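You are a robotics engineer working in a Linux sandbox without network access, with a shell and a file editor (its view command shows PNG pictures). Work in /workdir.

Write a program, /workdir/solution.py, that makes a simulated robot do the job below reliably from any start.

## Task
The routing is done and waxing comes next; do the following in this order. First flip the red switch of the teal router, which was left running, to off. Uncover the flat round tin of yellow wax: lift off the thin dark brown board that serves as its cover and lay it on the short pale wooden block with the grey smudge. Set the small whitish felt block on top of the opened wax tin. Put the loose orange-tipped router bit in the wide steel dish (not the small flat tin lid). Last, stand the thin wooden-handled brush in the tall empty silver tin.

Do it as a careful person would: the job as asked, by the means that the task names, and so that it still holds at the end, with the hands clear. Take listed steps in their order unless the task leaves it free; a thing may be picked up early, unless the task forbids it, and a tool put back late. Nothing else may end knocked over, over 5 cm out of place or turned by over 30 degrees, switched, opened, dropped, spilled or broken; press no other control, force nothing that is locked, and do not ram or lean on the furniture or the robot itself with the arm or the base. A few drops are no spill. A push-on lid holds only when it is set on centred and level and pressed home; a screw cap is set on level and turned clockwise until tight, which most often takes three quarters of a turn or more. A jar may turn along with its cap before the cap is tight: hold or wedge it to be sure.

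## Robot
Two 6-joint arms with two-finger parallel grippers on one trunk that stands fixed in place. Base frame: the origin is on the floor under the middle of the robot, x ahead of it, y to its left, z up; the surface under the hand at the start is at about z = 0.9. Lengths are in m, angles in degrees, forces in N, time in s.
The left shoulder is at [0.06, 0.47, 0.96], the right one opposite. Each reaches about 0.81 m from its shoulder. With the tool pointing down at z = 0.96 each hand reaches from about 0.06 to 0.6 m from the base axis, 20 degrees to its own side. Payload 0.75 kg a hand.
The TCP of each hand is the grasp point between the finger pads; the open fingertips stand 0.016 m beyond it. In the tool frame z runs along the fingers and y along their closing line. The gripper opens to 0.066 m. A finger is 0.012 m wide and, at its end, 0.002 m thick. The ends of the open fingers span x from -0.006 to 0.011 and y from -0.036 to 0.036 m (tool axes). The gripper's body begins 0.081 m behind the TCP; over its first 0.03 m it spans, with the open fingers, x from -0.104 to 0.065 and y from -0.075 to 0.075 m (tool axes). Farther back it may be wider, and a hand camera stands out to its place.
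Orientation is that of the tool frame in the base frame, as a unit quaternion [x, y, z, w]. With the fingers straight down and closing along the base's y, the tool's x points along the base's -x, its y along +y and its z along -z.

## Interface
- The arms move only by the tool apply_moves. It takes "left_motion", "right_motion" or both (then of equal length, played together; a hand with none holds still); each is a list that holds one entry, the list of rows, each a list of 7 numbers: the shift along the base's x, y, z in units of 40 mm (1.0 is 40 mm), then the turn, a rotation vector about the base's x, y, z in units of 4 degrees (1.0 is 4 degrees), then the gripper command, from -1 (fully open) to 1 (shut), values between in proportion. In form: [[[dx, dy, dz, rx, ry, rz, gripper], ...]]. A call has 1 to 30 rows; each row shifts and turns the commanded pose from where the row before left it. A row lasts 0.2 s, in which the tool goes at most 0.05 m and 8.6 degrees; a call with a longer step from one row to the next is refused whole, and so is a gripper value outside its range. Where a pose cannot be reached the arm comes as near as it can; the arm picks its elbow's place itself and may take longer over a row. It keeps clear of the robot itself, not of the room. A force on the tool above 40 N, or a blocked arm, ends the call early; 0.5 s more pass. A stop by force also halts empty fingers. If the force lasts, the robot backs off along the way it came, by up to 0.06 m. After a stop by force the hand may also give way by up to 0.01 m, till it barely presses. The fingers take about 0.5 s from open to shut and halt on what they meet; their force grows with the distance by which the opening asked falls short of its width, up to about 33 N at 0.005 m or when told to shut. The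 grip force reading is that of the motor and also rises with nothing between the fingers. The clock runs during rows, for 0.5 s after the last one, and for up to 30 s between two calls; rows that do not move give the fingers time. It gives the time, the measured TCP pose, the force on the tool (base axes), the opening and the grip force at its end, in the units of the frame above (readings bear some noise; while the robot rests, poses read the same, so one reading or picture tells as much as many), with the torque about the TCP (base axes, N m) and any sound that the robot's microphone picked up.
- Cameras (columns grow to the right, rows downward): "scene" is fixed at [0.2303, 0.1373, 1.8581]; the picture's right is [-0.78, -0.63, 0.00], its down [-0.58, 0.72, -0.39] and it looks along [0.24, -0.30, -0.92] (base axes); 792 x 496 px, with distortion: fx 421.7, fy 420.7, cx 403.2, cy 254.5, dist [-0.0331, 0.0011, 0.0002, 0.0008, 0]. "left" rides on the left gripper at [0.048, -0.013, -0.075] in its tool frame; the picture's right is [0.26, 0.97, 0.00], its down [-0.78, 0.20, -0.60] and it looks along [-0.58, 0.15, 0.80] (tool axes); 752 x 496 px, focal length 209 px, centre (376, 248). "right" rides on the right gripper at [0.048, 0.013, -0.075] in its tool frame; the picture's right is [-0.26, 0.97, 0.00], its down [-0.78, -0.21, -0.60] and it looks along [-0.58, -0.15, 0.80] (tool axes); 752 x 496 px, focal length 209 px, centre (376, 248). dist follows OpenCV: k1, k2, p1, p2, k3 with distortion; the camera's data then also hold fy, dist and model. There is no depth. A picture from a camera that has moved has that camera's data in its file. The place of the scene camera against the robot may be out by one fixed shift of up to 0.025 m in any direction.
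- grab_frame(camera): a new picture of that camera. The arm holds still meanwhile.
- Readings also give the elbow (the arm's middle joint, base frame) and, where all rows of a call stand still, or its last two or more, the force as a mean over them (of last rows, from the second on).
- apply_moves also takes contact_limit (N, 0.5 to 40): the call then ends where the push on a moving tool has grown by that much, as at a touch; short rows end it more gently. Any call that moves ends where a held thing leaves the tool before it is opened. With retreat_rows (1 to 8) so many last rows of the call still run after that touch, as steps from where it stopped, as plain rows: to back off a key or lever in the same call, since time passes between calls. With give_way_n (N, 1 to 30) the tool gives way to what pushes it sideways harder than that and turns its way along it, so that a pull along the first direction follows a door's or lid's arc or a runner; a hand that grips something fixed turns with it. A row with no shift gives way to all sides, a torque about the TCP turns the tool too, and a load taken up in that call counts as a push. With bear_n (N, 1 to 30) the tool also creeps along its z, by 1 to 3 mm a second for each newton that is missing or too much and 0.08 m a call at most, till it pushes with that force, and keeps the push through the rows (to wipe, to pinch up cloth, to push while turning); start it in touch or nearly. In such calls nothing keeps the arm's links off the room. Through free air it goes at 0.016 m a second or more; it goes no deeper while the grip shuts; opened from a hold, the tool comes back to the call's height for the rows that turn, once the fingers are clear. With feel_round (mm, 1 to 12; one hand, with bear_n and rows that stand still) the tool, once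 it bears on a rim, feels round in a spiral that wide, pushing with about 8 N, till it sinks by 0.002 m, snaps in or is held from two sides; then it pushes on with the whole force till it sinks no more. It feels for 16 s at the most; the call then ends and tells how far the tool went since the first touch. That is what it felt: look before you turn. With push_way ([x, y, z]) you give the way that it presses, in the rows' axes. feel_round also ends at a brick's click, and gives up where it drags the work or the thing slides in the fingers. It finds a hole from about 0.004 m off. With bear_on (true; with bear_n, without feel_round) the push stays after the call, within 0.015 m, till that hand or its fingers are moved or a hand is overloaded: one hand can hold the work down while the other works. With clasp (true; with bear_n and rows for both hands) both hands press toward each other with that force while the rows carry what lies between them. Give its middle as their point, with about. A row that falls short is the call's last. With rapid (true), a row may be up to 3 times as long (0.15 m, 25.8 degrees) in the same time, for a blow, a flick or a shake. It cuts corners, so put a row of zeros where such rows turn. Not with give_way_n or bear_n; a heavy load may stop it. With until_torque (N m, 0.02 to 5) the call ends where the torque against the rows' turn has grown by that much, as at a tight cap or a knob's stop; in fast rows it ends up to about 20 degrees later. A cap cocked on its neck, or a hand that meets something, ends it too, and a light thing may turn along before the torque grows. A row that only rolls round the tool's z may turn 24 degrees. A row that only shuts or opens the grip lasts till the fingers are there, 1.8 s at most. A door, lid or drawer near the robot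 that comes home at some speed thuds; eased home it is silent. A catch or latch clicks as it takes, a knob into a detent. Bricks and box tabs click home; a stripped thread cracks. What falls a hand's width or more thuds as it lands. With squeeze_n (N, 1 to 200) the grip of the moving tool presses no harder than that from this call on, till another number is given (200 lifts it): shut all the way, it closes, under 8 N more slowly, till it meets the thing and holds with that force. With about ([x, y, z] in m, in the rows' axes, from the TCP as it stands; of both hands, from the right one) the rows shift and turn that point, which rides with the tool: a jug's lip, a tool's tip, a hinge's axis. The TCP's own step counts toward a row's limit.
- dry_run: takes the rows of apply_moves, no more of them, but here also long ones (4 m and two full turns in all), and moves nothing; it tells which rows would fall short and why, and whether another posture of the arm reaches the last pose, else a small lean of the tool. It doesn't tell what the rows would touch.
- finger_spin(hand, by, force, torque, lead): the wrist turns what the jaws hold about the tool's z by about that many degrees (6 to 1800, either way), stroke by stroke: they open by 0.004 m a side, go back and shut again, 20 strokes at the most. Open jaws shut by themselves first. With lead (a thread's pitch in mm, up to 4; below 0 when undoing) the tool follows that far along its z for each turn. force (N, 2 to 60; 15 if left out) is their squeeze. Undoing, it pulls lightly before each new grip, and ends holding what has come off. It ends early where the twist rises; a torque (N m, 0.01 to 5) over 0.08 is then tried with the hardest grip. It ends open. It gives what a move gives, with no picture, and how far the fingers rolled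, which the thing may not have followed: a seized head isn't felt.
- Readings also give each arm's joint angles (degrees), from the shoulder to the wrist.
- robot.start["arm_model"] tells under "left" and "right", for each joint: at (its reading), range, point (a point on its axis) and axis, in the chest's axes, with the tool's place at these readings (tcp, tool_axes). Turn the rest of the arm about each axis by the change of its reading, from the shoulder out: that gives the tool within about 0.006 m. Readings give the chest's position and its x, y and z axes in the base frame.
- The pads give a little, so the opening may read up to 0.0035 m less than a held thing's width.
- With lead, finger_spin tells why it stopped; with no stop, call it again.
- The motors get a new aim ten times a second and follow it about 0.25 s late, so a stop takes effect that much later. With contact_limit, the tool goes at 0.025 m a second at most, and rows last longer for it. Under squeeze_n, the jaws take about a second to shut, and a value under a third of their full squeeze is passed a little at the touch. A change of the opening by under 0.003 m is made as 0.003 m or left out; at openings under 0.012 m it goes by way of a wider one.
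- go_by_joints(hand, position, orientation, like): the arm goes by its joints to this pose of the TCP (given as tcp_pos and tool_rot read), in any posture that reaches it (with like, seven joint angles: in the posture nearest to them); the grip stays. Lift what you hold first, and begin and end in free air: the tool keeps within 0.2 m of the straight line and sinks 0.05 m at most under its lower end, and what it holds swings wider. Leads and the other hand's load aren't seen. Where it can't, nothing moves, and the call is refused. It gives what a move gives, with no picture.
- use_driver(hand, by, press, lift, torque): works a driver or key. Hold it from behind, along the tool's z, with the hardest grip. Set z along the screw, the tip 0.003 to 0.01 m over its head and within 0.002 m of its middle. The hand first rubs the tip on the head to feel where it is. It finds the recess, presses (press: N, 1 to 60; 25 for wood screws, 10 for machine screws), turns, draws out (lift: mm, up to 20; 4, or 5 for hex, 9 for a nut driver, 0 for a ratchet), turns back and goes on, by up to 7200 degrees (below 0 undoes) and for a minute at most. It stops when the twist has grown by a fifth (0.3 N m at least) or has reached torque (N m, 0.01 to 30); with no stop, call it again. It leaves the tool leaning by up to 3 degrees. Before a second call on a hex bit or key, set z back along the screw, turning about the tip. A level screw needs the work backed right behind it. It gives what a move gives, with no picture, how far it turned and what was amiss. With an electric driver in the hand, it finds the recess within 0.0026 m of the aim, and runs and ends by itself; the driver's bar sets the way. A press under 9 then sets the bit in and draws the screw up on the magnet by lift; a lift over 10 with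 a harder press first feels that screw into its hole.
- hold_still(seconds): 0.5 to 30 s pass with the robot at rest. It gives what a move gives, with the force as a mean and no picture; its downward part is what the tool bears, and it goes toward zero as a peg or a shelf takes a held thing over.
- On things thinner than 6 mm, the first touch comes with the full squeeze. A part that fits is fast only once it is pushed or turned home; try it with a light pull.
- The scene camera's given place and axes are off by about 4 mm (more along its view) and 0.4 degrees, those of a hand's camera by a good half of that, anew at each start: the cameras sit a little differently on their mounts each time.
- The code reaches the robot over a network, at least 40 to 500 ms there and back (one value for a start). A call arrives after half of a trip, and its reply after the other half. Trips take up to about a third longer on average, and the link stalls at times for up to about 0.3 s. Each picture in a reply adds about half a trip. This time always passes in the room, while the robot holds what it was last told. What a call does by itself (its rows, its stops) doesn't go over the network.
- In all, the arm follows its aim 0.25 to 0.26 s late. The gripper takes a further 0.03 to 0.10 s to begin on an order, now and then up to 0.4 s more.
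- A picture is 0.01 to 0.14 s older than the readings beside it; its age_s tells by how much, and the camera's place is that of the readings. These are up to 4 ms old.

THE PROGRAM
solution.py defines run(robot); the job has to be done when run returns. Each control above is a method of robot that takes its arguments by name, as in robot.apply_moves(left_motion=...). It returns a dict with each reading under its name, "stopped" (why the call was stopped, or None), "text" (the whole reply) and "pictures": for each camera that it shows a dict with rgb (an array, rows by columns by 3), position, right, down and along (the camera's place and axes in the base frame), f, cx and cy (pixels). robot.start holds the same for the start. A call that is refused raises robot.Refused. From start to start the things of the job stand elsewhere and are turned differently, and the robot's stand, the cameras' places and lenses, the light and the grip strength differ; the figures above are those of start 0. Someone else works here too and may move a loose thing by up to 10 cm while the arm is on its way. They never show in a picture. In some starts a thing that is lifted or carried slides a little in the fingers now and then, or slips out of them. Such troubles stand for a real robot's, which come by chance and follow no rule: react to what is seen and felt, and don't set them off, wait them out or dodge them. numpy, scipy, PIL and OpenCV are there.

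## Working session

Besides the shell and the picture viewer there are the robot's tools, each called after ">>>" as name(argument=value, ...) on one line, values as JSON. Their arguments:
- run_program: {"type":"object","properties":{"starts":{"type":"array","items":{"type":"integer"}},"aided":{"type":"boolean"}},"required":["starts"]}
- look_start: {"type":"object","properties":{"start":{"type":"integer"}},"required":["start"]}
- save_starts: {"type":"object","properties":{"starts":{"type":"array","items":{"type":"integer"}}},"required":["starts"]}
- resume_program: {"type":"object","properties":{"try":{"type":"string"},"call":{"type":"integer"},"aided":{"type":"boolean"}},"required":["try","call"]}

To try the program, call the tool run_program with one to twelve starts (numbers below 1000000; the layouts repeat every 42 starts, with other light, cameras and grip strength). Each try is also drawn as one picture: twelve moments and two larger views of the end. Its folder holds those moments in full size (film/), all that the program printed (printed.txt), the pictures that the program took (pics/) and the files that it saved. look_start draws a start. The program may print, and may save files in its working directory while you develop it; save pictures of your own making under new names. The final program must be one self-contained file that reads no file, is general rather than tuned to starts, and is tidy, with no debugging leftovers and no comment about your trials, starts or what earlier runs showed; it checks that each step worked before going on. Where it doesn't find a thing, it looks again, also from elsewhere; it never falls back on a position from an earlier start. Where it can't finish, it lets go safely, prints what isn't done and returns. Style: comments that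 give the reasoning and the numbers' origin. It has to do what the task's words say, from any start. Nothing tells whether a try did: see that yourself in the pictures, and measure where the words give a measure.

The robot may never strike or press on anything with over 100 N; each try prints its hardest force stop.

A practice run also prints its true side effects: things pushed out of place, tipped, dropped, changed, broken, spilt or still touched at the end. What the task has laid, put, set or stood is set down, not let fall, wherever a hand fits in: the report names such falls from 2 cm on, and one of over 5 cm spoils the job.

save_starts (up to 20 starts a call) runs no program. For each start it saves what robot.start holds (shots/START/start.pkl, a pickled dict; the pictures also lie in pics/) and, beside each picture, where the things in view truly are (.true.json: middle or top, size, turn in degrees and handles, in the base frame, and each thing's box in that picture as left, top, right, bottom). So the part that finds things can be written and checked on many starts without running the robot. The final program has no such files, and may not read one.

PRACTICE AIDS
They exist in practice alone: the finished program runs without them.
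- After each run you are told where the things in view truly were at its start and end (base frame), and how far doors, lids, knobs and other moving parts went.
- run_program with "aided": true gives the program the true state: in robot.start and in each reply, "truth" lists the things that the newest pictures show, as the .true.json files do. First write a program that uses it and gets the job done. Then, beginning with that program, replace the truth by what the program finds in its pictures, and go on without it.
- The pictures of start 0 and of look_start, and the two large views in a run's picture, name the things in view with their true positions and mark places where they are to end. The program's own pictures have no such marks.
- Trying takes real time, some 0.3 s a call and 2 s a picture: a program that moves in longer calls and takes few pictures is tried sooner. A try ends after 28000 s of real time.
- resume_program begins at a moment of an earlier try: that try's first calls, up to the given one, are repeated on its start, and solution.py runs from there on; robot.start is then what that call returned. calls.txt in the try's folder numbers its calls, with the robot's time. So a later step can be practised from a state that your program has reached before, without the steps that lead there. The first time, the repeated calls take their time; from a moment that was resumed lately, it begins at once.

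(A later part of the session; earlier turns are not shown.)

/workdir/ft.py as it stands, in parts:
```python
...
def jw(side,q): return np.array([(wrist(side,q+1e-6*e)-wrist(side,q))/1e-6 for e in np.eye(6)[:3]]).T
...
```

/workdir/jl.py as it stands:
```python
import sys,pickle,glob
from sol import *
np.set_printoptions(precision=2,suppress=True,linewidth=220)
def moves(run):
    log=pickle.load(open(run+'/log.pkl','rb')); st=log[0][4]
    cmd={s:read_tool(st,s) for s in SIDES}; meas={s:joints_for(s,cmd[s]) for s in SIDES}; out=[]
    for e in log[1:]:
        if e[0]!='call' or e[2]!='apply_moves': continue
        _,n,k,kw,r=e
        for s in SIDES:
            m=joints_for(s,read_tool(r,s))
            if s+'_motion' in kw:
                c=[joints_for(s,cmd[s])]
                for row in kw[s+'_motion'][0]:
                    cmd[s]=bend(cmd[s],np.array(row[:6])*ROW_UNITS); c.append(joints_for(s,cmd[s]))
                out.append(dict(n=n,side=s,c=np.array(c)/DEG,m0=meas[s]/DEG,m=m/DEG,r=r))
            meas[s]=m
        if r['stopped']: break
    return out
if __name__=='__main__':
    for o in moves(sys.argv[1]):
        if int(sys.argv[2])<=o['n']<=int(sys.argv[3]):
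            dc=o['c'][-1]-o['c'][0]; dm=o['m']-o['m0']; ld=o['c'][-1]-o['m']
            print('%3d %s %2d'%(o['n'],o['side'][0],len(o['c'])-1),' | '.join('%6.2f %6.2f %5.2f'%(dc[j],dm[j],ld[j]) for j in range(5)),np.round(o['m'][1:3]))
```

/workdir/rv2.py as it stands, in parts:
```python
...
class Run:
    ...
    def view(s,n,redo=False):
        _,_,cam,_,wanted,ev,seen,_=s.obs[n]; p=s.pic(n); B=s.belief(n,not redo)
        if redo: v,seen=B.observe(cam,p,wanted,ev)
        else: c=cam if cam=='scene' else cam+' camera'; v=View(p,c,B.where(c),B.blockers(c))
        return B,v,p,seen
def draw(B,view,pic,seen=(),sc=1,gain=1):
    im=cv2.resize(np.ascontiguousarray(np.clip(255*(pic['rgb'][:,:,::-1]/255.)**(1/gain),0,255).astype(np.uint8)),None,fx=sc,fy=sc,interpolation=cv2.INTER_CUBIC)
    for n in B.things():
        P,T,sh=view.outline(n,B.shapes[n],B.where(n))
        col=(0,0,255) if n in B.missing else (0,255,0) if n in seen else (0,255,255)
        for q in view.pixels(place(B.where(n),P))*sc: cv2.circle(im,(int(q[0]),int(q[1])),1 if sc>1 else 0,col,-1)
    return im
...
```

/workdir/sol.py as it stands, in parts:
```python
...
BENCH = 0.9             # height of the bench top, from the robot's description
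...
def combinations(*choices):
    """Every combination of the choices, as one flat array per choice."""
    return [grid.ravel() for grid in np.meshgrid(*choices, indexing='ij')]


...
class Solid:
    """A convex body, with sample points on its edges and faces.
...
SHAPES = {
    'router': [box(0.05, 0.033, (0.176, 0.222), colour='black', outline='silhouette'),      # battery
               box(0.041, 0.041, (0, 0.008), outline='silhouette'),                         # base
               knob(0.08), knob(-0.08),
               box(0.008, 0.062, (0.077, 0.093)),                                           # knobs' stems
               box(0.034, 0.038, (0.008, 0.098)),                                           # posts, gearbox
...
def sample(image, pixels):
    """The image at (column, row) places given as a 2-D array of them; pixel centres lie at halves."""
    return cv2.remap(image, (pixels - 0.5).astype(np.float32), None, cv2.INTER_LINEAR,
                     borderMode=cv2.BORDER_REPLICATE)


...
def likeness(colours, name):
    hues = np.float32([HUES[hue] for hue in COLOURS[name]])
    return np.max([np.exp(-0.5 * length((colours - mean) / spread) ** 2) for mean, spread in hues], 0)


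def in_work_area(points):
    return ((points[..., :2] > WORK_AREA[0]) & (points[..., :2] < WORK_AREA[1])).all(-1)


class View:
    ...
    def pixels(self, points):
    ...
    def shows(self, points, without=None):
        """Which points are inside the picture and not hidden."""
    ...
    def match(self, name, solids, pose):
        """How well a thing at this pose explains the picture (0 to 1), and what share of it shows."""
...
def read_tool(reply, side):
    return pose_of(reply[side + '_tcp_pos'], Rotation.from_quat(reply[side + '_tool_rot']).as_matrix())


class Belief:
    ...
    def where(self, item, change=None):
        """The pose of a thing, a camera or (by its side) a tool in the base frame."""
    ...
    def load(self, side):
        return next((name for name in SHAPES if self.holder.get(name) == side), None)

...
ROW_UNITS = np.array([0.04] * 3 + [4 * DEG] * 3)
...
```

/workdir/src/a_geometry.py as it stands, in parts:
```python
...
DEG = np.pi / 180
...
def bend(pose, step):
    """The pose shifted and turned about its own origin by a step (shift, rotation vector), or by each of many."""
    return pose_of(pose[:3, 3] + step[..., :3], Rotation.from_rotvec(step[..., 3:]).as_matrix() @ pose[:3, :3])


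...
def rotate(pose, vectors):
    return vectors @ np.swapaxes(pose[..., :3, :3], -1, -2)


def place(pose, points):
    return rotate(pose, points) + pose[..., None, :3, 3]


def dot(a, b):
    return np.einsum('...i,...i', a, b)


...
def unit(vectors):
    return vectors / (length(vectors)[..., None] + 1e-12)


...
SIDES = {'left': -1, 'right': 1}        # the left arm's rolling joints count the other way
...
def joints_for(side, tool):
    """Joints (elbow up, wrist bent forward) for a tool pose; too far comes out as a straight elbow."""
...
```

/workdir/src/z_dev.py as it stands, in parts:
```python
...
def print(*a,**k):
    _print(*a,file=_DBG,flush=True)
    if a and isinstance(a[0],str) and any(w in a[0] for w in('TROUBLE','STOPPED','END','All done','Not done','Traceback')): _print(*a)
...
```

```bash
cd /workdir && export OMP_NUM_THREADS=1 && cat > fl.py <<'E'
import sys,glob
from jl import *
from ft import jw
def seq(run):
    log=pickle.load(open(run+'/log.pkl','rb')); st=log[0][4]
    cmd={s:read_tool(st,s) for s in SIDES}; last={s:None for s in SIDES}; out=[]
    for e in log[1:]:
        if e[0]!='call' or e[2]!='apply_moves': continue
        _,n,k,kw,r=e
        for s in SIDES:
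            if s+'_motion' in kw:
                m=joints_for(s,read_tool(r,s)); c=[joints_for(s,cmd[s])]
                for row in kw[s+'_motion'][0]:
                    cmd[s]=bend(cmd[s],np.array(row[:6])*ROW_UNITS); c.append(joints_for(s,cmd[s]))
                if r['stopped']: cmd[s]=read_tool(r,s); last[s]=None; continue
                F=np.array(r[s+'_contact_force']); cur=dict(run=run,n=n,s=s,m=m/DEG,c=np.array(c)/DEG,tau=jw(s,m).T@F,lead=(c[-1]-m)/DEG,M=np.array(r[s+'_wrist_torque']),F=F)
                if last[s]: out.append((last[s],cur))
                last[s]=cur
    return out
if __name__=='__main__':
    P=[p for r in sys.argv[1:] for p in seq(r)]
    P=[(a,b) for a,b in P if np.abs(a['m']-b['m']).max()<7]
    dl=np.array([b['lead']-a['lead'] for a,b in P]); dt=np.array([b['tau']-a['tau'] for a,b in P])
    print(len(P))
    for j in range(3):
        A=dt; x,*_=np.linalg.lstsq(A,dl[:,j],rcond=None); print('J',j+1,x,'res',np.std(dl[:,j]-A@x).round(2),'of',np.std(dl[:,j]).round(2))
    for j in range(3):
        A=dl[:,:5]; x,*_=np.linalg.lstsq(A,dt[:,j],rcond=None); print('tau',j+1,x,'res',np.std(dt[:,j]-A@x).round(2),'of',np.std(dt[:,j]).round(2))
    for (a,b),l,t in list(zip(P,dl,dt))[:60]: print(b['n'],b['s'][0],np.round(b['m'][1:3]),'dm',(b['m']-a['m'])[:5],'dlead',l[:5],'dtau',t)
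E
python3 fl.py runs/009_start18 runs/009_start4 runs/007_start5 runs/007_start1 runs/007_start4
```

```text
199
J 1 [-0.16  0.   -0.  ] res 0.16 of 0.21
J 2 [ 0.   -0.36  0.07] res 0.32 of 1.1
J 3 [-0.03  0.07 -0.21] res 0.4 of 0.62
tau 1 [-2.24  0.05  0.13 -0.01 -0.22] res 0.59 of 0.77
tau 2 [ 0.28 -2.78 -0.55 -0.05  1.16] res 0.76 of 3.09
tau 3 [ 1.53 -0.9  -3.31 -0.39 -0.85] res 1.44 of 2.46
13 r [34. 57.] dm [ 0.07 -0.16  0.57 -0.37 -0.17] dlead [-0.07  0.16 -0.57  0.37  0.17] dtau [-0.12 -0.47  2.31]
14 r [36. 57.] dm [-3.91  2.18 -0.18  0.64 -5.69] dlead [-0.09  2.63 -1.11 -0.01  0.39] dtau [ 0.83 -6.17 -0.82]
16 r [39. 53.] dm [-2.5   3.75 -3.91  0.3  -1.25] dlead [ 0.05  0.14 -0.36 -0.11 -0.13] dtau [-0.22  0.17  1.69]
17 r [40. 51.] dm [-0.05  0.71 -1.28  0.24 -0.03] dlead [ 0.28 -0.22  0.2  -0.06  0.64] dtau [-0.85 -0.16 -0.08]
18 r [40. 51.] dm [ 0.11 -0.1  -0.22 -0.02  0.66] dlead [ 0.07 -2.7   1.36 -0.31 -0.39] dtau [ 0.58  6.67 -2.78]
19 r [39. 57.] dm [ 0.49 -1.28  5.89 -3.03 -2.42] dlead [-0.09  1.53 -0.55  0.7   0.01] dtau [ 0.95 -3.57 -1.48]
20 r [39. 58.] dm [ 0.04 -0.02  0.52 -0.08 -0.23] dlead [-0.04  0.15  0.21 -0.36 -0.05] dtau [-0.47 -0.58 -0.15]
21 r [39. 59.] dm [-0.03  0.04  0.94 -0.18 -0.47] dlead [ 0.03  0.1  -0.24 -0.26  0.2 ] dtau [ 0.36 -0.11  0.45]
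22 r [39. 59.] dm [ 0.05 -0.04  0.44 -0.8  -0.18] dlead [-0.05  0.2   0.23  0.36 -0.08] dtau [ 0.19 -0.87 -0.42]
23 r [39. 58.] dm [-0.02 -0.04 -0.58  1.38  0.17] dlead [ 0.02 -0.39 -1.53 -0.06  0.64] dtau [-1.51  2.96  5.4 ]
24 r [33. 64.] dm [ 6.24 -5.96  5.33 -0.41  6.47] dlead [ 0.08 -1.57  2.02  0.1  -0.32] dtau [-0.62  2.12 -4.  ]
25 r [33. 64.] dm [ 0.04 -0.14  0.13  0.31  0.3 ] dlead [-0.04  0.14 -0.13 -0.31 -0.3 ] dtau [ 0.13 -0.61  0.66]
32 l [17. 87.] dm [ 2.31  1.97  3.68  1.03 -5.91] dlead [ 0.07 -0.13  0.38  0.04 -0.44] dtau [-0.33 -0.1  -0.31]
34 l [19. 89.] dm [ 1.4   2.11  2.41  0.64 -5.11] dlead [ 0.16  0.1  -0.26 -0.11  0.29] dtau [-0.17 -1.82 -1.56]
35 l [19. 89.] dm [ 0.06 -0.05  0.04  0.13 -0.2 ] dlead [-0.06  0.05 -0.04 -0.13  0.2 ] dtau [0.31 0.86 1.48]
36 l [19. 87.] dm [ 0.14 -0.09 -1.88 -0.75  2.52] dlead [-0.07 -2.67 -0.44 -0.14  0.1 ] dtau [0.43 8.02 4.02]
43 l [48. 40.] dm [ 0.21  6.26 -2.9   0.22 -2.55] dlead [ 0.42  0.15 -0.28 -0.17 -0.23] dtau [-0.7  -1.04 -1.09]
44 l [47. 43.] dm [ 0.02 -0.44  2.96  0.09 -3.33] dlead [ 0.17  0.24  0.88 -0.28 -0.03] dtau [ 0.   -2.53 -3.55]
45 l [47. 43.] dm [ 0.04  0.03  0.   -0.05 -0.27] dlead [ 0.14  0.54 -0.53 -0.19  0.54] dtau [-0.93  0.08  1.7 ]
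46 l [47. 43.] dm [ 0.32  0.06 -0.07 -0.11 -0.01] dlead [-0.32 -0.06  0.07  0.11  0.01] dtau [ 0.48  0.19 -1.15]
53 l [26. 79.] dm [ 0.11  4.51 -0.26 -0.44 -4.6 ] dlead [ 0.11  0.55 -0.52 -0.06  0.42] dtau [-0.23 -0.28 -0.51]
54 l [27. 78.] dm [ 0.06  1.01 -0.57  0.37  0.55] dlead [ 0.02 -0.39  0.09  0.06  0.16] dtau [0.65 0.77 2.65]
56 l [30. 77.] dm [ 0.16  3.28 -1.22 -0.37 -2.52] dlead [-0.1   0.22  0.08 -0.03 -0.87] dtau [-0.18 -2.29 -1.37]
57 l [30. 77.] dm [ 0.03  0.03 -0.01 -0.1  -0.4 ] dlead [-0.29  0.34  0.16  0.46 -0.15] dtau [ 0.61 -1.62 -1.4 ]
58 l [30. 77.] dm [-0.02  0.08  0.04  0.09 -0.55] dlead [-0.12  0.27  0.16  0.13  0.41] dtau [ 0.47 -1.14 -3.52]
59 l [30. 77.] dm [-0.34  0.08  0.22  0.18 -0.32] dlead [ 0.34 -0.08 -0.22 -0.18  0.32] dtau [-0.84 -0.43 -0.13]
60 l [30. 76.] dm [ 0.27  0.04 -0.97  0.15  2.36] dlead [ 0.17 -3.04 -0.64 -0.45  0.52] dtau [-0.33 11.93  6.59]
65 l [10. 90.] dm [-4.11 -3.23  4.93  4.48 -1.23] dlead [-0.52 -0.17  0.21  0.59 -0.28] dtau [1.13 0.2  0.21]
67 l [10. 90.] dm [-1.5  -0.48  0.54  3.7  -0.6 ] dlead [ 0.13  0.27 -0.35 -0.37  0.63] dtau [0.54 0.36 1.15]
69 l [12. 97.] dm [ 0.23  0.44  0.1  -0.55 -0.8 ] dlead [ 0.02 -0.17 -0.03 -0.04  0.15] dtau [-0.08  0.23  0.23]
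70 l [13. 98.] dm [ 0.09  0.33  1.54  1.03 -2.25] dlead [-0.08  0.39 -0.   -0.22 -0.02] dtau [ 0.63 -1.19 -1.27]
71 l [13. 98.] dm [ 0.11  0.03  0.03 -0.38 -0.27] dlead [-0.35  0.37 -0.03 -0.31  0.25] dtau [ 0.45 -0.98  2.79]
72 l [13. 98.] dm [ 0.03  0.29 -0.2  -0.26  0.2 ] dlead [-0.03 -0.29  0.2   0.26 -0.2 ] dtau [-0.24  0.53 -0.  ]
79 r [ -1. 111.] dm [ 0.25  0.01  0.28 -0.38 -0.62] dlead [-0.25 -0.01 -0.28  0.38  0.62] dtau [ 0.05  0.39 -0.07]
80 r [  3. 112.] dm [ 2.64  4.53  0.26  0.61 -5.06] dlead [ 0.17  0.37 -1.42  0.11 -0.28] dtau [ 0.14 -0.32  4.29]
81 r [  4. 112.] dm [ 0.28  0.19 -0.11 -0.22 -0.7 ] dlead [-0.13  0.11 -0.41 -0.54  0.37] dtau [-0.64  0.1   0.37]
84 r [  9. 108.] dm [ 0.01  0.08 -0.1  -0.15 -0.08] dlead [-0.01 -0.08  0.1   0.15  0.08] dtau [-0.66 -0.17 -1.21]
85 r [  8. 107.] dm [-0.15 -1.   -0.88 -1.1   1.58] dlead [-0.01 -2.11  0.06 -0.67 -0.  ] dtau [0.75 5.27 1.75]
94 r [19. 93.] dm [-0.03  0.35  1.55  0.34 -2.09] dlead [ 0.42  0.33 -0.   -0.29 -0.24] dtau [-0.84 -1.08 -0.87]
95 r [19. 93.] dm [ 0.09  0.12  0.26  0.08 -0.26] dlead [-0.09 -0.12 -0.26 -0.08  0.26] dtau [-0.34  0.88  0.9 ]
97 r [21. 80.] dm [-0.06  0.14 -0.24  0.03  0.07] dlead [ 0.06 -0.14  0.24 -0.03 -0.07] dtau [-0.07 -0.79 -1.3 ]
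103 r [34. 57.] dm [ 0.05  0.02  0.02 -0.15 -0.08] dlead [-0.05 -0.02 -0.02  0.15  0.08] dtau [-0.14  0.64  0.51]
104 r [39. 60.] dm [-0.73  5.27  2.04 -0.81 -5.4 ] dlead [-0.29  1.93 -1.9  -0.01  1.21] dtau [ 0.28 -3.99  3.74]
106 r [42. 57.] dm [-0.79  2.6  -2.79 -0.12 -1.33] dlead [-0.   -0.22  0.28 -0.06 -0.61] dtau [-0.4  -1.72 -0.8 ]
107 r [42. 57.] dm [-0.05  0.1   0.39 -0.04 -0.5 ] dlead [ 0.02 -2.68  1.28  0.11  0.03] dtau [ 1.01  6.38 -3.31]
108 r [41. 58.] dm [-0.03 -0.65  0.86  0.08 -0.14] dlead [ 0.09  0.34 -0.47  0.16  0.6 ] dtau [-0.65  1.25  1.  ]
109 r [41. 58.] dm [ 0.03 -0.05 -0.01 -0.02  0.49] dlead [-0.03  0.05  0.01  0.02 -0.49] dtau [-0.07 -2.7  -0.03]
110 r [41. 57.] dm [-0.05 -0.05 -1.3   0.25  0.86] dlead [ 0.1   2.77 -1.75  0.04  0.95] dtau [-0.   -3.63  3.4 ]
115 r [14. 92.] dm [ 0.35  0.62  0.23 -0.72 -0.01] dlead [ 0.36  1.83 -0.14 -0.45 -0.19] dtau [-0.16 -5.37  0.52]
117 r [17. 99.] dm [-0.15  0.33  1.69  0.82 -1.84] dlead [-0.12  0.49 -0.06 -0.22 -0.18] dtau [ 0.29 -1.96 -2.53]
118 r [17. 99.] dm [-0.06 -0.01  0.08  0.2  -0.08] dlead [ 0.25  0.47 -0.27 -0.71 -0.09] dtau [-0.47 -0.81  2.15]
119 r [17. 99.] dm [ 0.01  0.21 -0.12 -0.35 -0.41] dlead [-0.01 -0.21  0.12  0.35  0.41] dtau [-0.1   1.73  0.28]
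121 r [12. 94.] dm [-0.04 -0.05 -0.08 -0.11  0.03] dlead [ 0.04  0.05  0.08  0.11 -0.03] dtau [-0.21 -0.41 -0.93]
127 r [31. 64.] dm [ 0.02 -0.01 -0.03 -0.01 -0.11] dlead [-0.02  0.01  0.03  0.01  0.11] dtau [ 0.7   0.15 -0.84]
128 r [32. 71.] dm [-2.01  0.6   6.41  0.05 -5.86] dlead [-0.18  0.03  0.53  0.32  0.33] dtau [-0.08 -0.01 -3.16]
130 r [32. 76.] dm [-1.41 -0.14  5.37 -0.04 -4.93] dlead [-0.   -0.04 -0.36 -0.07  0.37] dtau [ 0.12  0.61 -0.16]
131 r [32. 76.] dm [-0.1   0.09 -0.12  0.08  0.12] dlead [ 0.1  -0.09  0.12 -0.08 -0.12] dtau [ 0.05 -0.23  2.2 ]
132 r [31. 74.] dm [ 0.17 -0.54 -1.53 -0.35  2.49] dlead [ 0.21 -2.15 -0.54  0.04  0.  ] dtau [-0.96  6.04  3.09]
139 r [35. 47.] dm [ 0.11 -1.9   3.72 -3.13 -2.91] dlead [ 0.25 -2.47  1.3  -0.56 -0.38] dtau [ 0.4   7.42 -1.58]
141 r [36. 67.] dm [ 0.04  0.5   0.76 -0.24 -0.17] dlead [-0.17  0.21  0.3  -1.   -0.2 ] dtau [-0.6  -0.98  0.65]
```

View /workdir/v/a.png

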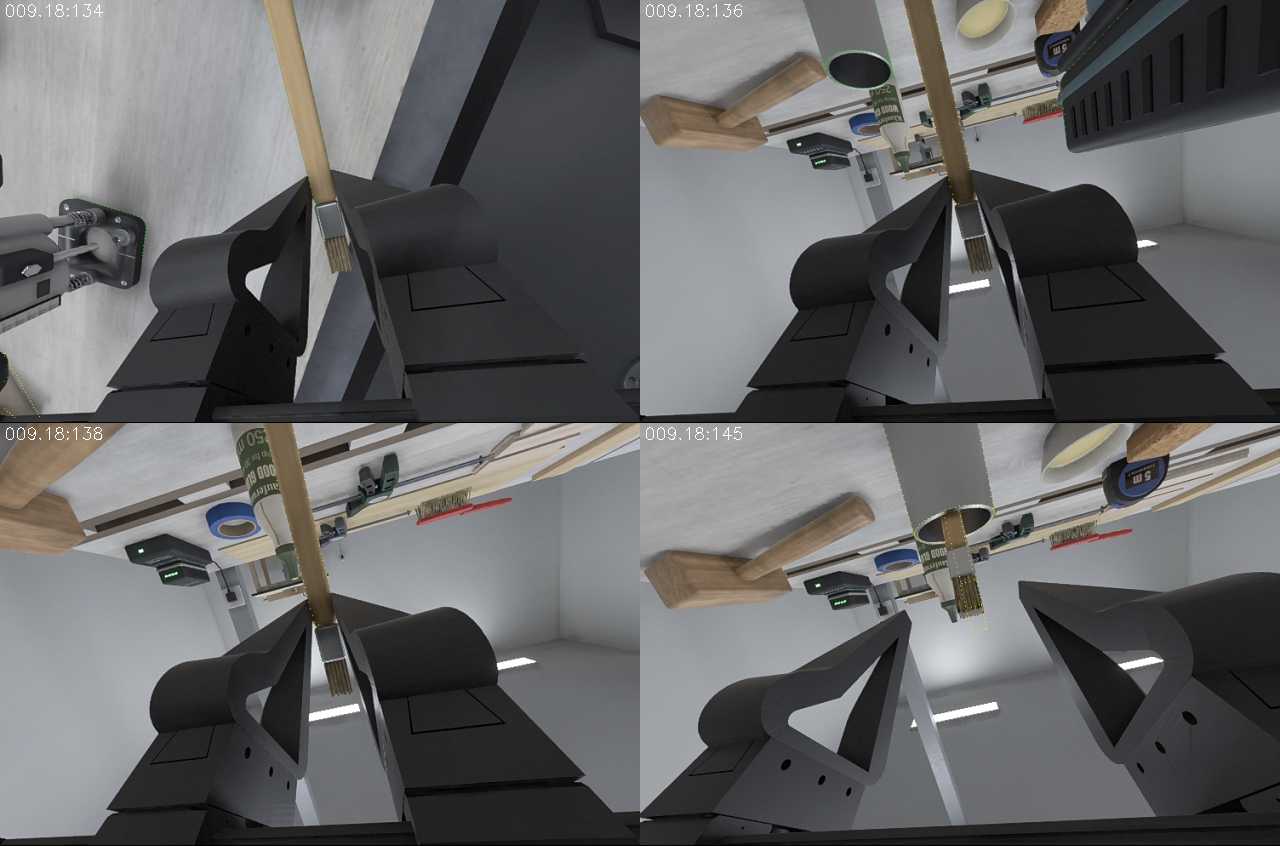

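```bash
cd /workdir && export OMP_NUM_THREADS=1 && cat > mc.py <<'E'
"""mc.py run:n,n name : edge and colour parts of the match"""
from rv2 import *
def parts(v,name,solids,pose):
    out=''
    e=v.match(name,[Solid(s.corners,None,s.outline,s.hollow) for s in solids],pose); out+='edge %.2f share %.2f'%(e[0]/.5**.5,e[1])
    for solid in solids:
        if solid.colour:
            points, normals = place(pose, solid.spots[0]), rotate(pose, solid.spots[1])
            lit = dot(unit(v.pose[:3, 3] - points), normals) > 0.25
            lit &= (normals[:, 2] > 0.6) | (solid.outline != 'all')
            points = points[lit][v.shows(points[lit], without=name)]
            if len(points):
                c=sample(v.colours, v.pixels(points)[None])[0]; out+=f' | {solid.colour} {len(c)} {np.median(c,0)} lk {likeness(c,solid.colour).mean():.2f}'
    return out
if __name__=='__main__':
  for a in sys.argv[1].split('+'):
    r,ns=a.split(':'); R=Run(r)
    for n in map(int,ns.split(',')):
        B,v,p,seen=R.view(n); name=sys.argv[2]
        print(r,n,parts(v,name,B.shapes[name],B.where(name)))
E
python3 mc.py 009.18:102,105,112,114,122,134,136,138,145,147 brush; python3 mc.py 009.18:78,82,87,90,92,98,150 bit;python3 mc.py 009.18:136 "tall tin"; cut -c1-200 runs/009_start4/dbg.txt | sed -n 70,250p | grep -v route
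```

```text
009.18 102 edge 0.91 share 0.82 | beech 79 [-0.21  0.16  0.31] lk 0.86 | steel 114 [-0.16 -0.02 -0.01] lk 0.62 | bristle 102 [-0.54  0.09  0.19] lk 0.68
009.18 105 edge 0.94 share 0.80 | beech 77 [-0.32  0.16  0.31] lk 0.71 | steel 114 [-0.14 -0.02  0.  ] lk 0.60 | bristle 102 [-0.47  0.08  0.17] lk 0.67
009.18 112 edge 0.96 share 0.40 | beech 63 [-0.61  0.17  0.32] lk 0.26 | steel 26 [-0.31  0.16  0.3 ] lk 0.21
009.18 114 edge 0.93 share 0.39 | beech 63 [-0.44  0.16  0.32] lk 0.52 | steel 25 [-0.43  0.15  0.29] lk 0.14
009.18 122 edge 0.91 share 0.85 | beech 84 [-0.15  0.16  0.32] lk 0.83 | steel 114 [-0.38 -0.02 -0.01] lk 0.55 | bristle 102 [-0.38  0.08  0.19] lk 0.66
009.18 134 edge 0.97 share 0.48 | beech 76 [-0.17  0.15  0.3 ] lk 0.92 | steel 5 [-0.5  -0.03 -0.01] lk 0.84
009.18 136 edge 0.95 share 0.48 | beech 76 [-0.88  0.19  0.35] lk 0.03 | steel 6 [-1.21 -0.02 -0.02] lk 0.40
009.18 138 edge 0.93 share 0.47 | beech 75 [-0.51  0.01  0.11] lk 0.02 | steel 6 [-1.16 -0.19 -0.24] lk 0.00
009.18 145 edge 0.42 share 0.65 | beech 42 [-0.69  0.21  0.36] lk 0.03 | steel 72 [-1.1   0.15  0.3 ] lk 0.00 | bristle 72 [ 0.11 -0.02 -0.01] lk 0.20
009.18 147 edge 0.81 share 1.00 | beech 3 [-0.23  0.15  0.29] lk 0.86 | steel 42 [-0.26  0.14  0.26] lk 0.00 | bristle 30 [-0.31  0.12  0.22] lk 0.72
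009.18 78 edge 0.86 share 1.00 | orange 115 [-0.47  0.29  0.32] lk 0.62
009.18 82 edge 0.83 share 1.00 | orange 87 [-0.47  0.31  0.35] lk 0.66
009.18 87 edge 0.88 share 0.58 | orange 68 [-0.66  0.34  0.42] lk 0.58
009.18 90 edge 0.82 share 0.54 | orange 73 [-1.18  0.35  0.43] lk 0.19
009.18 92 edge 0.80 share 0.56 | orange 73 [-1.16  0.35  0.43] lk 0.20
009.18 98 edge 0.74 share 0.92 | orange 129 [-1.05  0.35  0.49] lk 0.32
009.18 150 edge 0.69 share 0.88 | orange 98 [-0.52  0.25  0.26] lk 0.56
009.18 136 edge 0.94 share 0.70 | tin 53 [-1.7  -0.04 -0.04] lk 0.19
 61 t127 look left 0.2s  board 0.88/0.8 mv13 e[ 7 -1  1] block 0.61/0.3 mv1 e[ 7 -1  0] 
 61 leave  left cost 1.7 az -55 tilt 33 q [ 16  38  64  25  54 130] into block leg [ 0  0 62] 0.0s
 62   reach x1 miss 1.6 [0.9 0.1 1.1] F [29.6, -8.9, 3.4]
 63   reach x1 miss 1.1 [-0.1  0.8 -0.5] F [5.0, -1.2, 6.6]
 64   reach x1 miss 3.5 [ 0.8 -0.3  3.1] F [6.0, -0.3, 9.5]
 66   reach x1 miss 1.3 [-0.6 -0.5 -0.5] F [21.8, -6.7, 0.9]
 67 t138 look left 0.3s  board 0.95/1.0 mv1 e[7 0 1] 
 69 t143 look scene 0.9s  dish 0.82/1.0 mv0 e[ 4 -9  0] tall tin 0.76/1.0 mv0 e[ 7 -6  0] felt 0.71/1.0 mv1 e[ 7 -2 -1] 
 69 pick felt left cost 4.1 az -67 tilt 33 q [ 35  33  75  24  45 -63] into wax tin leg [ 0  0 62] 0.9s
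 69 pick felt left cost 4.2 az -67 tilt 33 q [ 35  33  75  24  45 -63] into bench leg [ 0  0 62] 1.2s
 71 t151 look left 0.3s  felt 0.74/1.0 mv2 e[ 7 -4 -1] 
 71 pick felt left cost 4.8 az -67 tilt 33 q [ 35  34  74  24  46 -63] into wax tin leg [ 0  0 62] 0.6s
 71 pick felt left cost 4.8 az -67 tilt 33 q [ 35  34  74  24  46 -63] into bench leg [ 0  0 62] 0.6s
 72   reach x1 miss 1.6 [-0.4  1.2  0.3] F [-16.1, 11.3, -1.0]
 73 t154 look left 0.3s  felt 0.70/1.0 mv1 e[ 7 -4 -1] 
 76   reach x3 miss 3.3 [1.  0.1 2.9] F [-16.9, 14.7, 4.4]
 77   shut 46.1
 78   reach x1 miss 9.7 [-1.6 -0.2 -8.7] F [-0.9, 0.8, -9.9]
 79   reach x1 miss 0.8 [-0.1  0.   0.3] F [-1.5, 1.5, -9.5]
 80 t164 look left 0.4s  felt 0.55/1.0 mv3 e[ 7 -4 -3] 
 80 leave  left cost 0.0 az -25 tilt 33 q [ 28   9 106  -3  32   2] into wax tin leg [ 0  0 62] 0.0s
 82 t170 look left 0.4s  wax tin 0.77/1.0 mv5 e[5 0 0] felt 0.55/1.0 mv2 e[10 -2 -2] 
 82 leave  left cost 0.3 az -26 tilt 31 q [ 28  10 104  -2  35   1] into wax tin leg [ 0  0 62] 0.0s
 84 t172 look left 0.4s  wax tin 0.77/0.9 mv1 e[5 0 0] felt 0.59/1.0 mv3 e[10 -2 -2] 
 84 leave  left cost 0.2 az -25 tilt 32 q [ 29   9 106  -4  33   3] into wax tin leg [ 0  0 62] 0.0s
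 84   reach x0 miss 3.3 [ 0.4 -1.  -1.1] F 
 85   reach x1 miss 1.4 [-0.2  0.7  0.8] F [3.1, -0.7, 5.8]
 86   reach x1 miss 3.4 [ 0.8 -0.3  2.8] F [3.2, -1.6, 10.8]
 88   reach x1 miss 1.1 [-0.3  0.6  0.4] F [10.8, -5.3, -1.5]
 89 t180 look left 0.3s  felt 0.72/1.0 mv3 e[10 -1 -1] 
 91 t184 look scene 0.9s  dish 0.83/1.0 mv0 e[ 5 -9  1] tall tin 0.78/1.0 mv1 e[ 7 -6  0] bit 0.82/1.0 mv1 e[ 5 -5  0] 
 91 pick bit right cost 1.1 az 67 tilt 40 q [ 40  16  99  32  33 131] into dish leg [ 0  0 62] 0.6s
 93 t191 look right 0.2s  bit 0.63/1.0 mv2 e[ 4 -5 -1] 
 93 pick bit right cost 1.2 az 66 tilt 40 q [ 41  15  99  31  33 133] into dish leg [ 0  0 62] 0.2s
 95   reach x1 miss 2.3 [-0.  -1.1  1.4] F [-10.2, -9.8, -1.0]
 96 t194 look right 0.2s  bit 0.63/1.0 mv2 e[ 4 -5 -1] 
 97   reach x1 miss 1.9 [-0.1 -1.4 -0.6] F [-11.2, -10.5, 0.2]
 98   shut 16.2
 99   reach x1 miss 1.9 [-0.1 -1.3  0.7] F [-0.2, -1.1, -10.1]
100   reach x1 miss 3.3 [-1.9  1.7 -1.6] F [-0.3, -0.6, -9.4]
101 t200 look right 0.4s  bit 0.63/0.5 mv6 e[ 4 -3 -2] 
101 leave  right cost 2.2 az -76 tilt 32 q [ 37  27  82 -29  86 119] into dish leg [ 0  0 62] 0.0s
103 t205 look right 0.4s  dish 0.66/0.9 mv2 e[ 4 -7  1] bit 0.44/0.5 mv3 e[ 2 -9 -3] 
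103 leave  right cost 2.5 az -76 tilt 32 q [ 38  27  81 -29  87 119] into dish leg [ 0  0 62] 0.0s
105 t207 look right 0.4s  dish 0.70/0.7 mv0 e[ 3 -7  1] bit 0.41/0.5 mv1 e[  2 -10  -4] 
105 leave  right cost 2.3 az -76 tilt 32 q [ 38  27  81 -29  86 119] into dish leg [ 0  0 62] 0.0s
105   reach x0 miss 2.2 [0.5 0.3 1.8] F 
106   reach x1 miss 1.3 [ 0.6 -0.2 -0.7] F [2.7, 2.7, 5.6]
107   reach x1 miss 2.4 [ 0.2 -0.1  2.2] F [3.7, 3.5, 7.7]
109   reach x1 miss 1.9 [ 0.4 -1.2 -0.7] F [-15.1, -13.8, -6.2]
111 t215 look right 1.0s  bit 0.44/0.9 mv9 e[  1 -11  -6] 
113 t221 look scene 1.7s  dish 0.82/1.0 mv1 e[ 3 -8  1] tall tin 0.79/1.0 mv1 e[ 5 -7  0] bit 0.70/0.8 mv113 e[-4 20  7] brush 0.79/1.0 mv0 e[ 5 -2  0] 
113 pick brush right cost 1.7 az 106 tilt 40 q [ 42  54  40  38  71 -73] into tall tin leg [  9 -31  50] 0.1s
115 t228 look right 0.2s  brush 0.72/1.0 mv1 e[ 5 -3  0] 
115 pick brush right cost 1.8 az 107 tilt 40 q [ 42  54  40  38  71 -73] into tall tin leg [  9 -31  50] 0.1s
117   reach x1 miss 0.9 [-0.6 -0.2  0.2] F [-18.4, -14.0, -0.2]
118 t231 look right 0.2s  brush 0.73/1.0 mv1 e[ 5 -4  0] 
121   reach x3 miss 2.8 [ 2.3 -0.   1.6] F [-11.6, -12.6, 4.6]
122   shut 13.9
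123   reach x1 miss 6.1 [-3.8  1.8 -3.7] F [3.6, 3.8, -6.8]
   STOPPED 124 stopped in row 6 (right hand): the held thing left the tool; the commanded pose is now the measured one
   TEXT 124 ['stopped in row 6 (right hand): the held thing left the tool; the commanded pose is now the measured one']
124 TROUBLE stopped in row 6 (right hand): the held thing left the tool; the commanded pose is now the measured one
Trouble: stopped in row 6 (right hand): the held thing left the tool; the commanded pose is now the measured one
127 t248 look scene 2.9s  dish 0.81/1.0 mv0 e[ 2 -9  1] tall tin 0.78/1.0 mv0 e[ 5 -7  0] bit 0.71/0.8 mv1 e[-4 20  7] brush 0.80/1.0 mv78 e[ 5 -3  0] 
127 pick brush right cost 1.9 az 107 tilt 40 q [ 41  52  44  39  71 -75] into tall tin leg [ 0  0 62] 0.1s
129 t257 look right 0.2s  brush 0.72/1.0 mv1 e[ 5 -4  0] 
129 pick brush right cost 2.0 az 108 tilt 40 q [ 41  52  43  39  71 -75] into tall tin leg [ 0  0 62] 0.1s
131   reach x1 miss 2.9 [ 0.2 -2.3  1.3] F [-15.2, -13.3, 0.1]
132 t260 look right 0.1s  brush 0.73/1.0 mv1 e[ 4 -4  0] 
135   reach x3 miss 3.7 [ 2.1 -1.   2.2] F [-16.9, -17.6, 4.4]
136   shut 13.9
137   reach x1 miss 9.9 [-6.6  3.7 -5.3] F [-4.5, -3.8, -7.4]
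138   reach x1 miss 4.6 [-1.   0.3 -4. ] F [-26.6, -19.6, -6.3]
139 t270 look right 0.1s  brush? 0.40/0.3 mv1 e[ 3 -3  0] 
139 leave  right cost 0.3 az -3 tilt 59 q [  28   26   75  -50   35 -119] into tall tin leg [-17   1 109] 0.0s
142 t281 look right 0.3s  tall tin 0.58/0.7 mv4 e[ 8 -8  0] brush 0.46/0.3 mv4 e[ 6 -5  2] 
142 leave  right cost 0.5 az -4 tilt 59 q [  28   27   73  -50   36 -119] into tall tin leg [-17   1 109] 0.0s
144 t283 look right 0.2s  tall tin? 0.00/0.0 mv0 e[ 8 -8  0] brush 0.41/0.3 mv2 e[ 5 -7  2] 
144 leave  right cost 0.3 az -4 tilt 59 q [  28   27   73  -50   36 -119] into tall tin leg [-17   1 109] 0.0s
145   reach x1 miss 2.6 [ 0.1 -1.3  1.9] F [2.1, 0.3, -7.8]
146   reach x1 miss 0.9 [-0.5  0.1  0.4] F [3.7, 2.5, 5.8]
148   reach x2 miss 6.1 [1.1 1.2 4.9] F [4.5, 4.0, 10.6]
150   reach x1 miss 2.5 [ 0.1 -2.   0.8] F [16.8, 8.7, 2.0]
152 t296 look right 2.2s  brush?! 0.12/0.9 mv0 e[24 -8 12] 
155 t306 look scene 2.9s  dish 0.80/1.0 mv0 e[ 3 -8  1] tall tin 0.45/1.0 mv3 e[ 5 -7  0] bit 0.71/0.8 mv0 e[-4 20  7] brush 0.44/1.0 mv112 e[ 7 -9  3] 
156 t306 look scene 2.9s  board 0.89/1.0 mv0 e[ 8 -2  1] dish 0.80/1.0 mv0 e[ 3 -9  1] tall tin 0.43/1.0 mv1 e[ 5 -7  0] bit 0.71/0.8 mv2 e[-4 20  7] brush 0.45/1.0 mv1 e[ 7 -8  3] 
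157 t306 look scene 2.8s  dish 0.81/1.0 mv0 e[ 3 -9  1] tall tin 0.46/1.0 mv0 e[ 5 -7  0] bit 0.70/0.8 mv1 e[-4 20  7] brush 0.45/1.0 mv0 e[ 7 -8  3] felt 0.68/1.0 mv1 e[7 1 0] 
158 t306 look scene 2.9s  dish 0.81/1.0 mv0 e[ 3 -9  1] tall tin 0.45/1.0 mv0 e[ 5 -7  0] bit 0.70/0.8 mv1 e[-4 20  7] brush 0.45/1.0 mv0 e[ 6 -9  3] 
159 t306 look scene 2.9s  dish 0.81/1.0 mv0 e[ 3 -9  1] tall tin 0.45/1.0 mv0 e[ 5 -7  0] bit 0.69/0.8 mv1 e[-4 20  7] brush 0.44/1.0 mv0 e[ 7 -8  3] 
All done.
END sim 306 real 393 cpu 60
```

```bash
cd /workdir && export OMP_NUM_THREADS=1 && cat > cz.py <<'E'
"""cz.py run:n,n name half scale : raw and overlaid crops"""
from rv2 import *
ims=[]; name=sys.argv[2]; h=int(sys.argv[3]); sc=300//(2*h) or 1
for a in sys.argv[1].split('+'):
    r,ns=a.split(':'); R=Run(r)
    for n in map(int,ns.split(',')):
        B,v,p,seen=R.view(n,'redo' in sys.argv); c=np.clip(v.pixels(B.where(name)[None,:3,3])[0],h,v.size-h).astype(int)*sc
        im=draw(B,v,p,seen,sc,1.3); B.poses={k:x for k,x in B.poses.items() if k not in SHAPES}; raw=draw(B,v,p,seen,sc,1.3)
        col=np.vstack([i[c[1]-h*sc:c[1]+h*sc,c[0]-h*sc:c[0]+h*sc] for i in (raw,im)]); cv2.putText(col,f'{r}:{n}',(4,16),0,.5,(255,255,255),1); ims.append(col)
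cv2.imwrite('v/a.png',np.hstack(ims))
E
python3 cz.py 009.18:147,100+009.4:155,113 brush 37
python3 - <<'E'
from rv2 import *
import sol
R=Run('009.18')
for n in R.obs:
    B,v,p,seen=R.view(n)
    rgb=np.float32(p['rgb']); 
    columns, rows = combinations(np.arange(4, v.size[0], 10), np.arange(4, v.size[1], 10)); pose=v.pose
    rays = rotate(pose, np.c_[(np.c_[columns, rows] - v.centre) / v.focal, np.ones(len(rows))])
    spots = pose[:3, 3] + rays * ((BENCH - pose[2, 3]) / np.minimum(rays[:, 2], -1e-6))[:, None]
    bare = in_work_area(spots) & v.shows(spots); bench = rgb[rows, columns][bare]
    if len(bench): print(n,R.obs[n][2],len(bench),np.median(bench[bench.sum(1) >= 0.7 * np.percentile(bench.sum(1), 85)], 0),end=' ; ')
E
```

```text
3 scene 1146 [151. 151. 151.] ; 5 left 1536 [148.  152.5 158. ] ; 8 right 1351 [143. 142. 143.] ; 10 scene 1152 [151. 151. 151.] ; 12 right 510 [125. 127. 130.] ; 15 right 861 [136. 138. 141.] ; 26 right 587 [137. 140. 144.] ; 29 scene 1154 [151. 151. 151.] ; 31 left 1318 [139. 143. 148.] ; 33 left 1405 [147. 151. 156.] ; 38 left 1182 [134. 138. 143.] ; 40 left 1130 [137.  141.  145.5] ; 42 left 1195 [141. 145. 150.] ; 48 left 1291 [136. 139. 144.] ; 50 scene 1154 [151. 152. 151.] ; 52 left 1318 [134. 138. 144.] ; 55 left 1098 [145. 149. 156.] ; 62 left 1235 [135. 139. 145.] ; 64 left 1372 [131. 136. 142.] ; 66 left 1466 [139. 144. 150.] ; 74 left 1611 [134. 138. 145.] ; 76 scene 1160 [151. 151. 151.] ; 78 right 1646 [150. 150. 150.] ; 82 right 1762 [141. 141. 142.] ; 87 right 1370 [148. 148. 150.] ; 90 right 1060 [147. 146. 148.] ; 92 right 1117 [151. 150. 152.] ; 98 right 1433 [155. 154. 155.] ; 100 scene 1162 [151. 152. 151.] ; 102 right 1734 [142. 143. 145.] ; 105 right 1788 [133. 133. 136.] ; 112 right 1759 [151. 152. 155.] ;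 114 right 1209 [135. 135. 136.] ; 122 right 1451 [136. 137. 139.] ; 124 scene 1165 [151. 152. 151.] ; 126 right 1691 [138. 138. 139.] ; 129 right 1822 [134. 134. 136.] ; 134 right 1461 [150. 150. 151.] ; 136 right 327 [139. 139. 140.] ; 138 right 92 [133.  108.5  87. ] ; 145 right 524 [143. 142. 143.] ; 147 scene 1165 [151. 152. 151.] ; 148 scene 1164 [151. 152. 151.] ; 149 scene 1164 [151. 152. 151.] ; 150 scene 1164 [151. 152. 151.] ; 151 scene 1164 [151. 152. 151.] ; 
```

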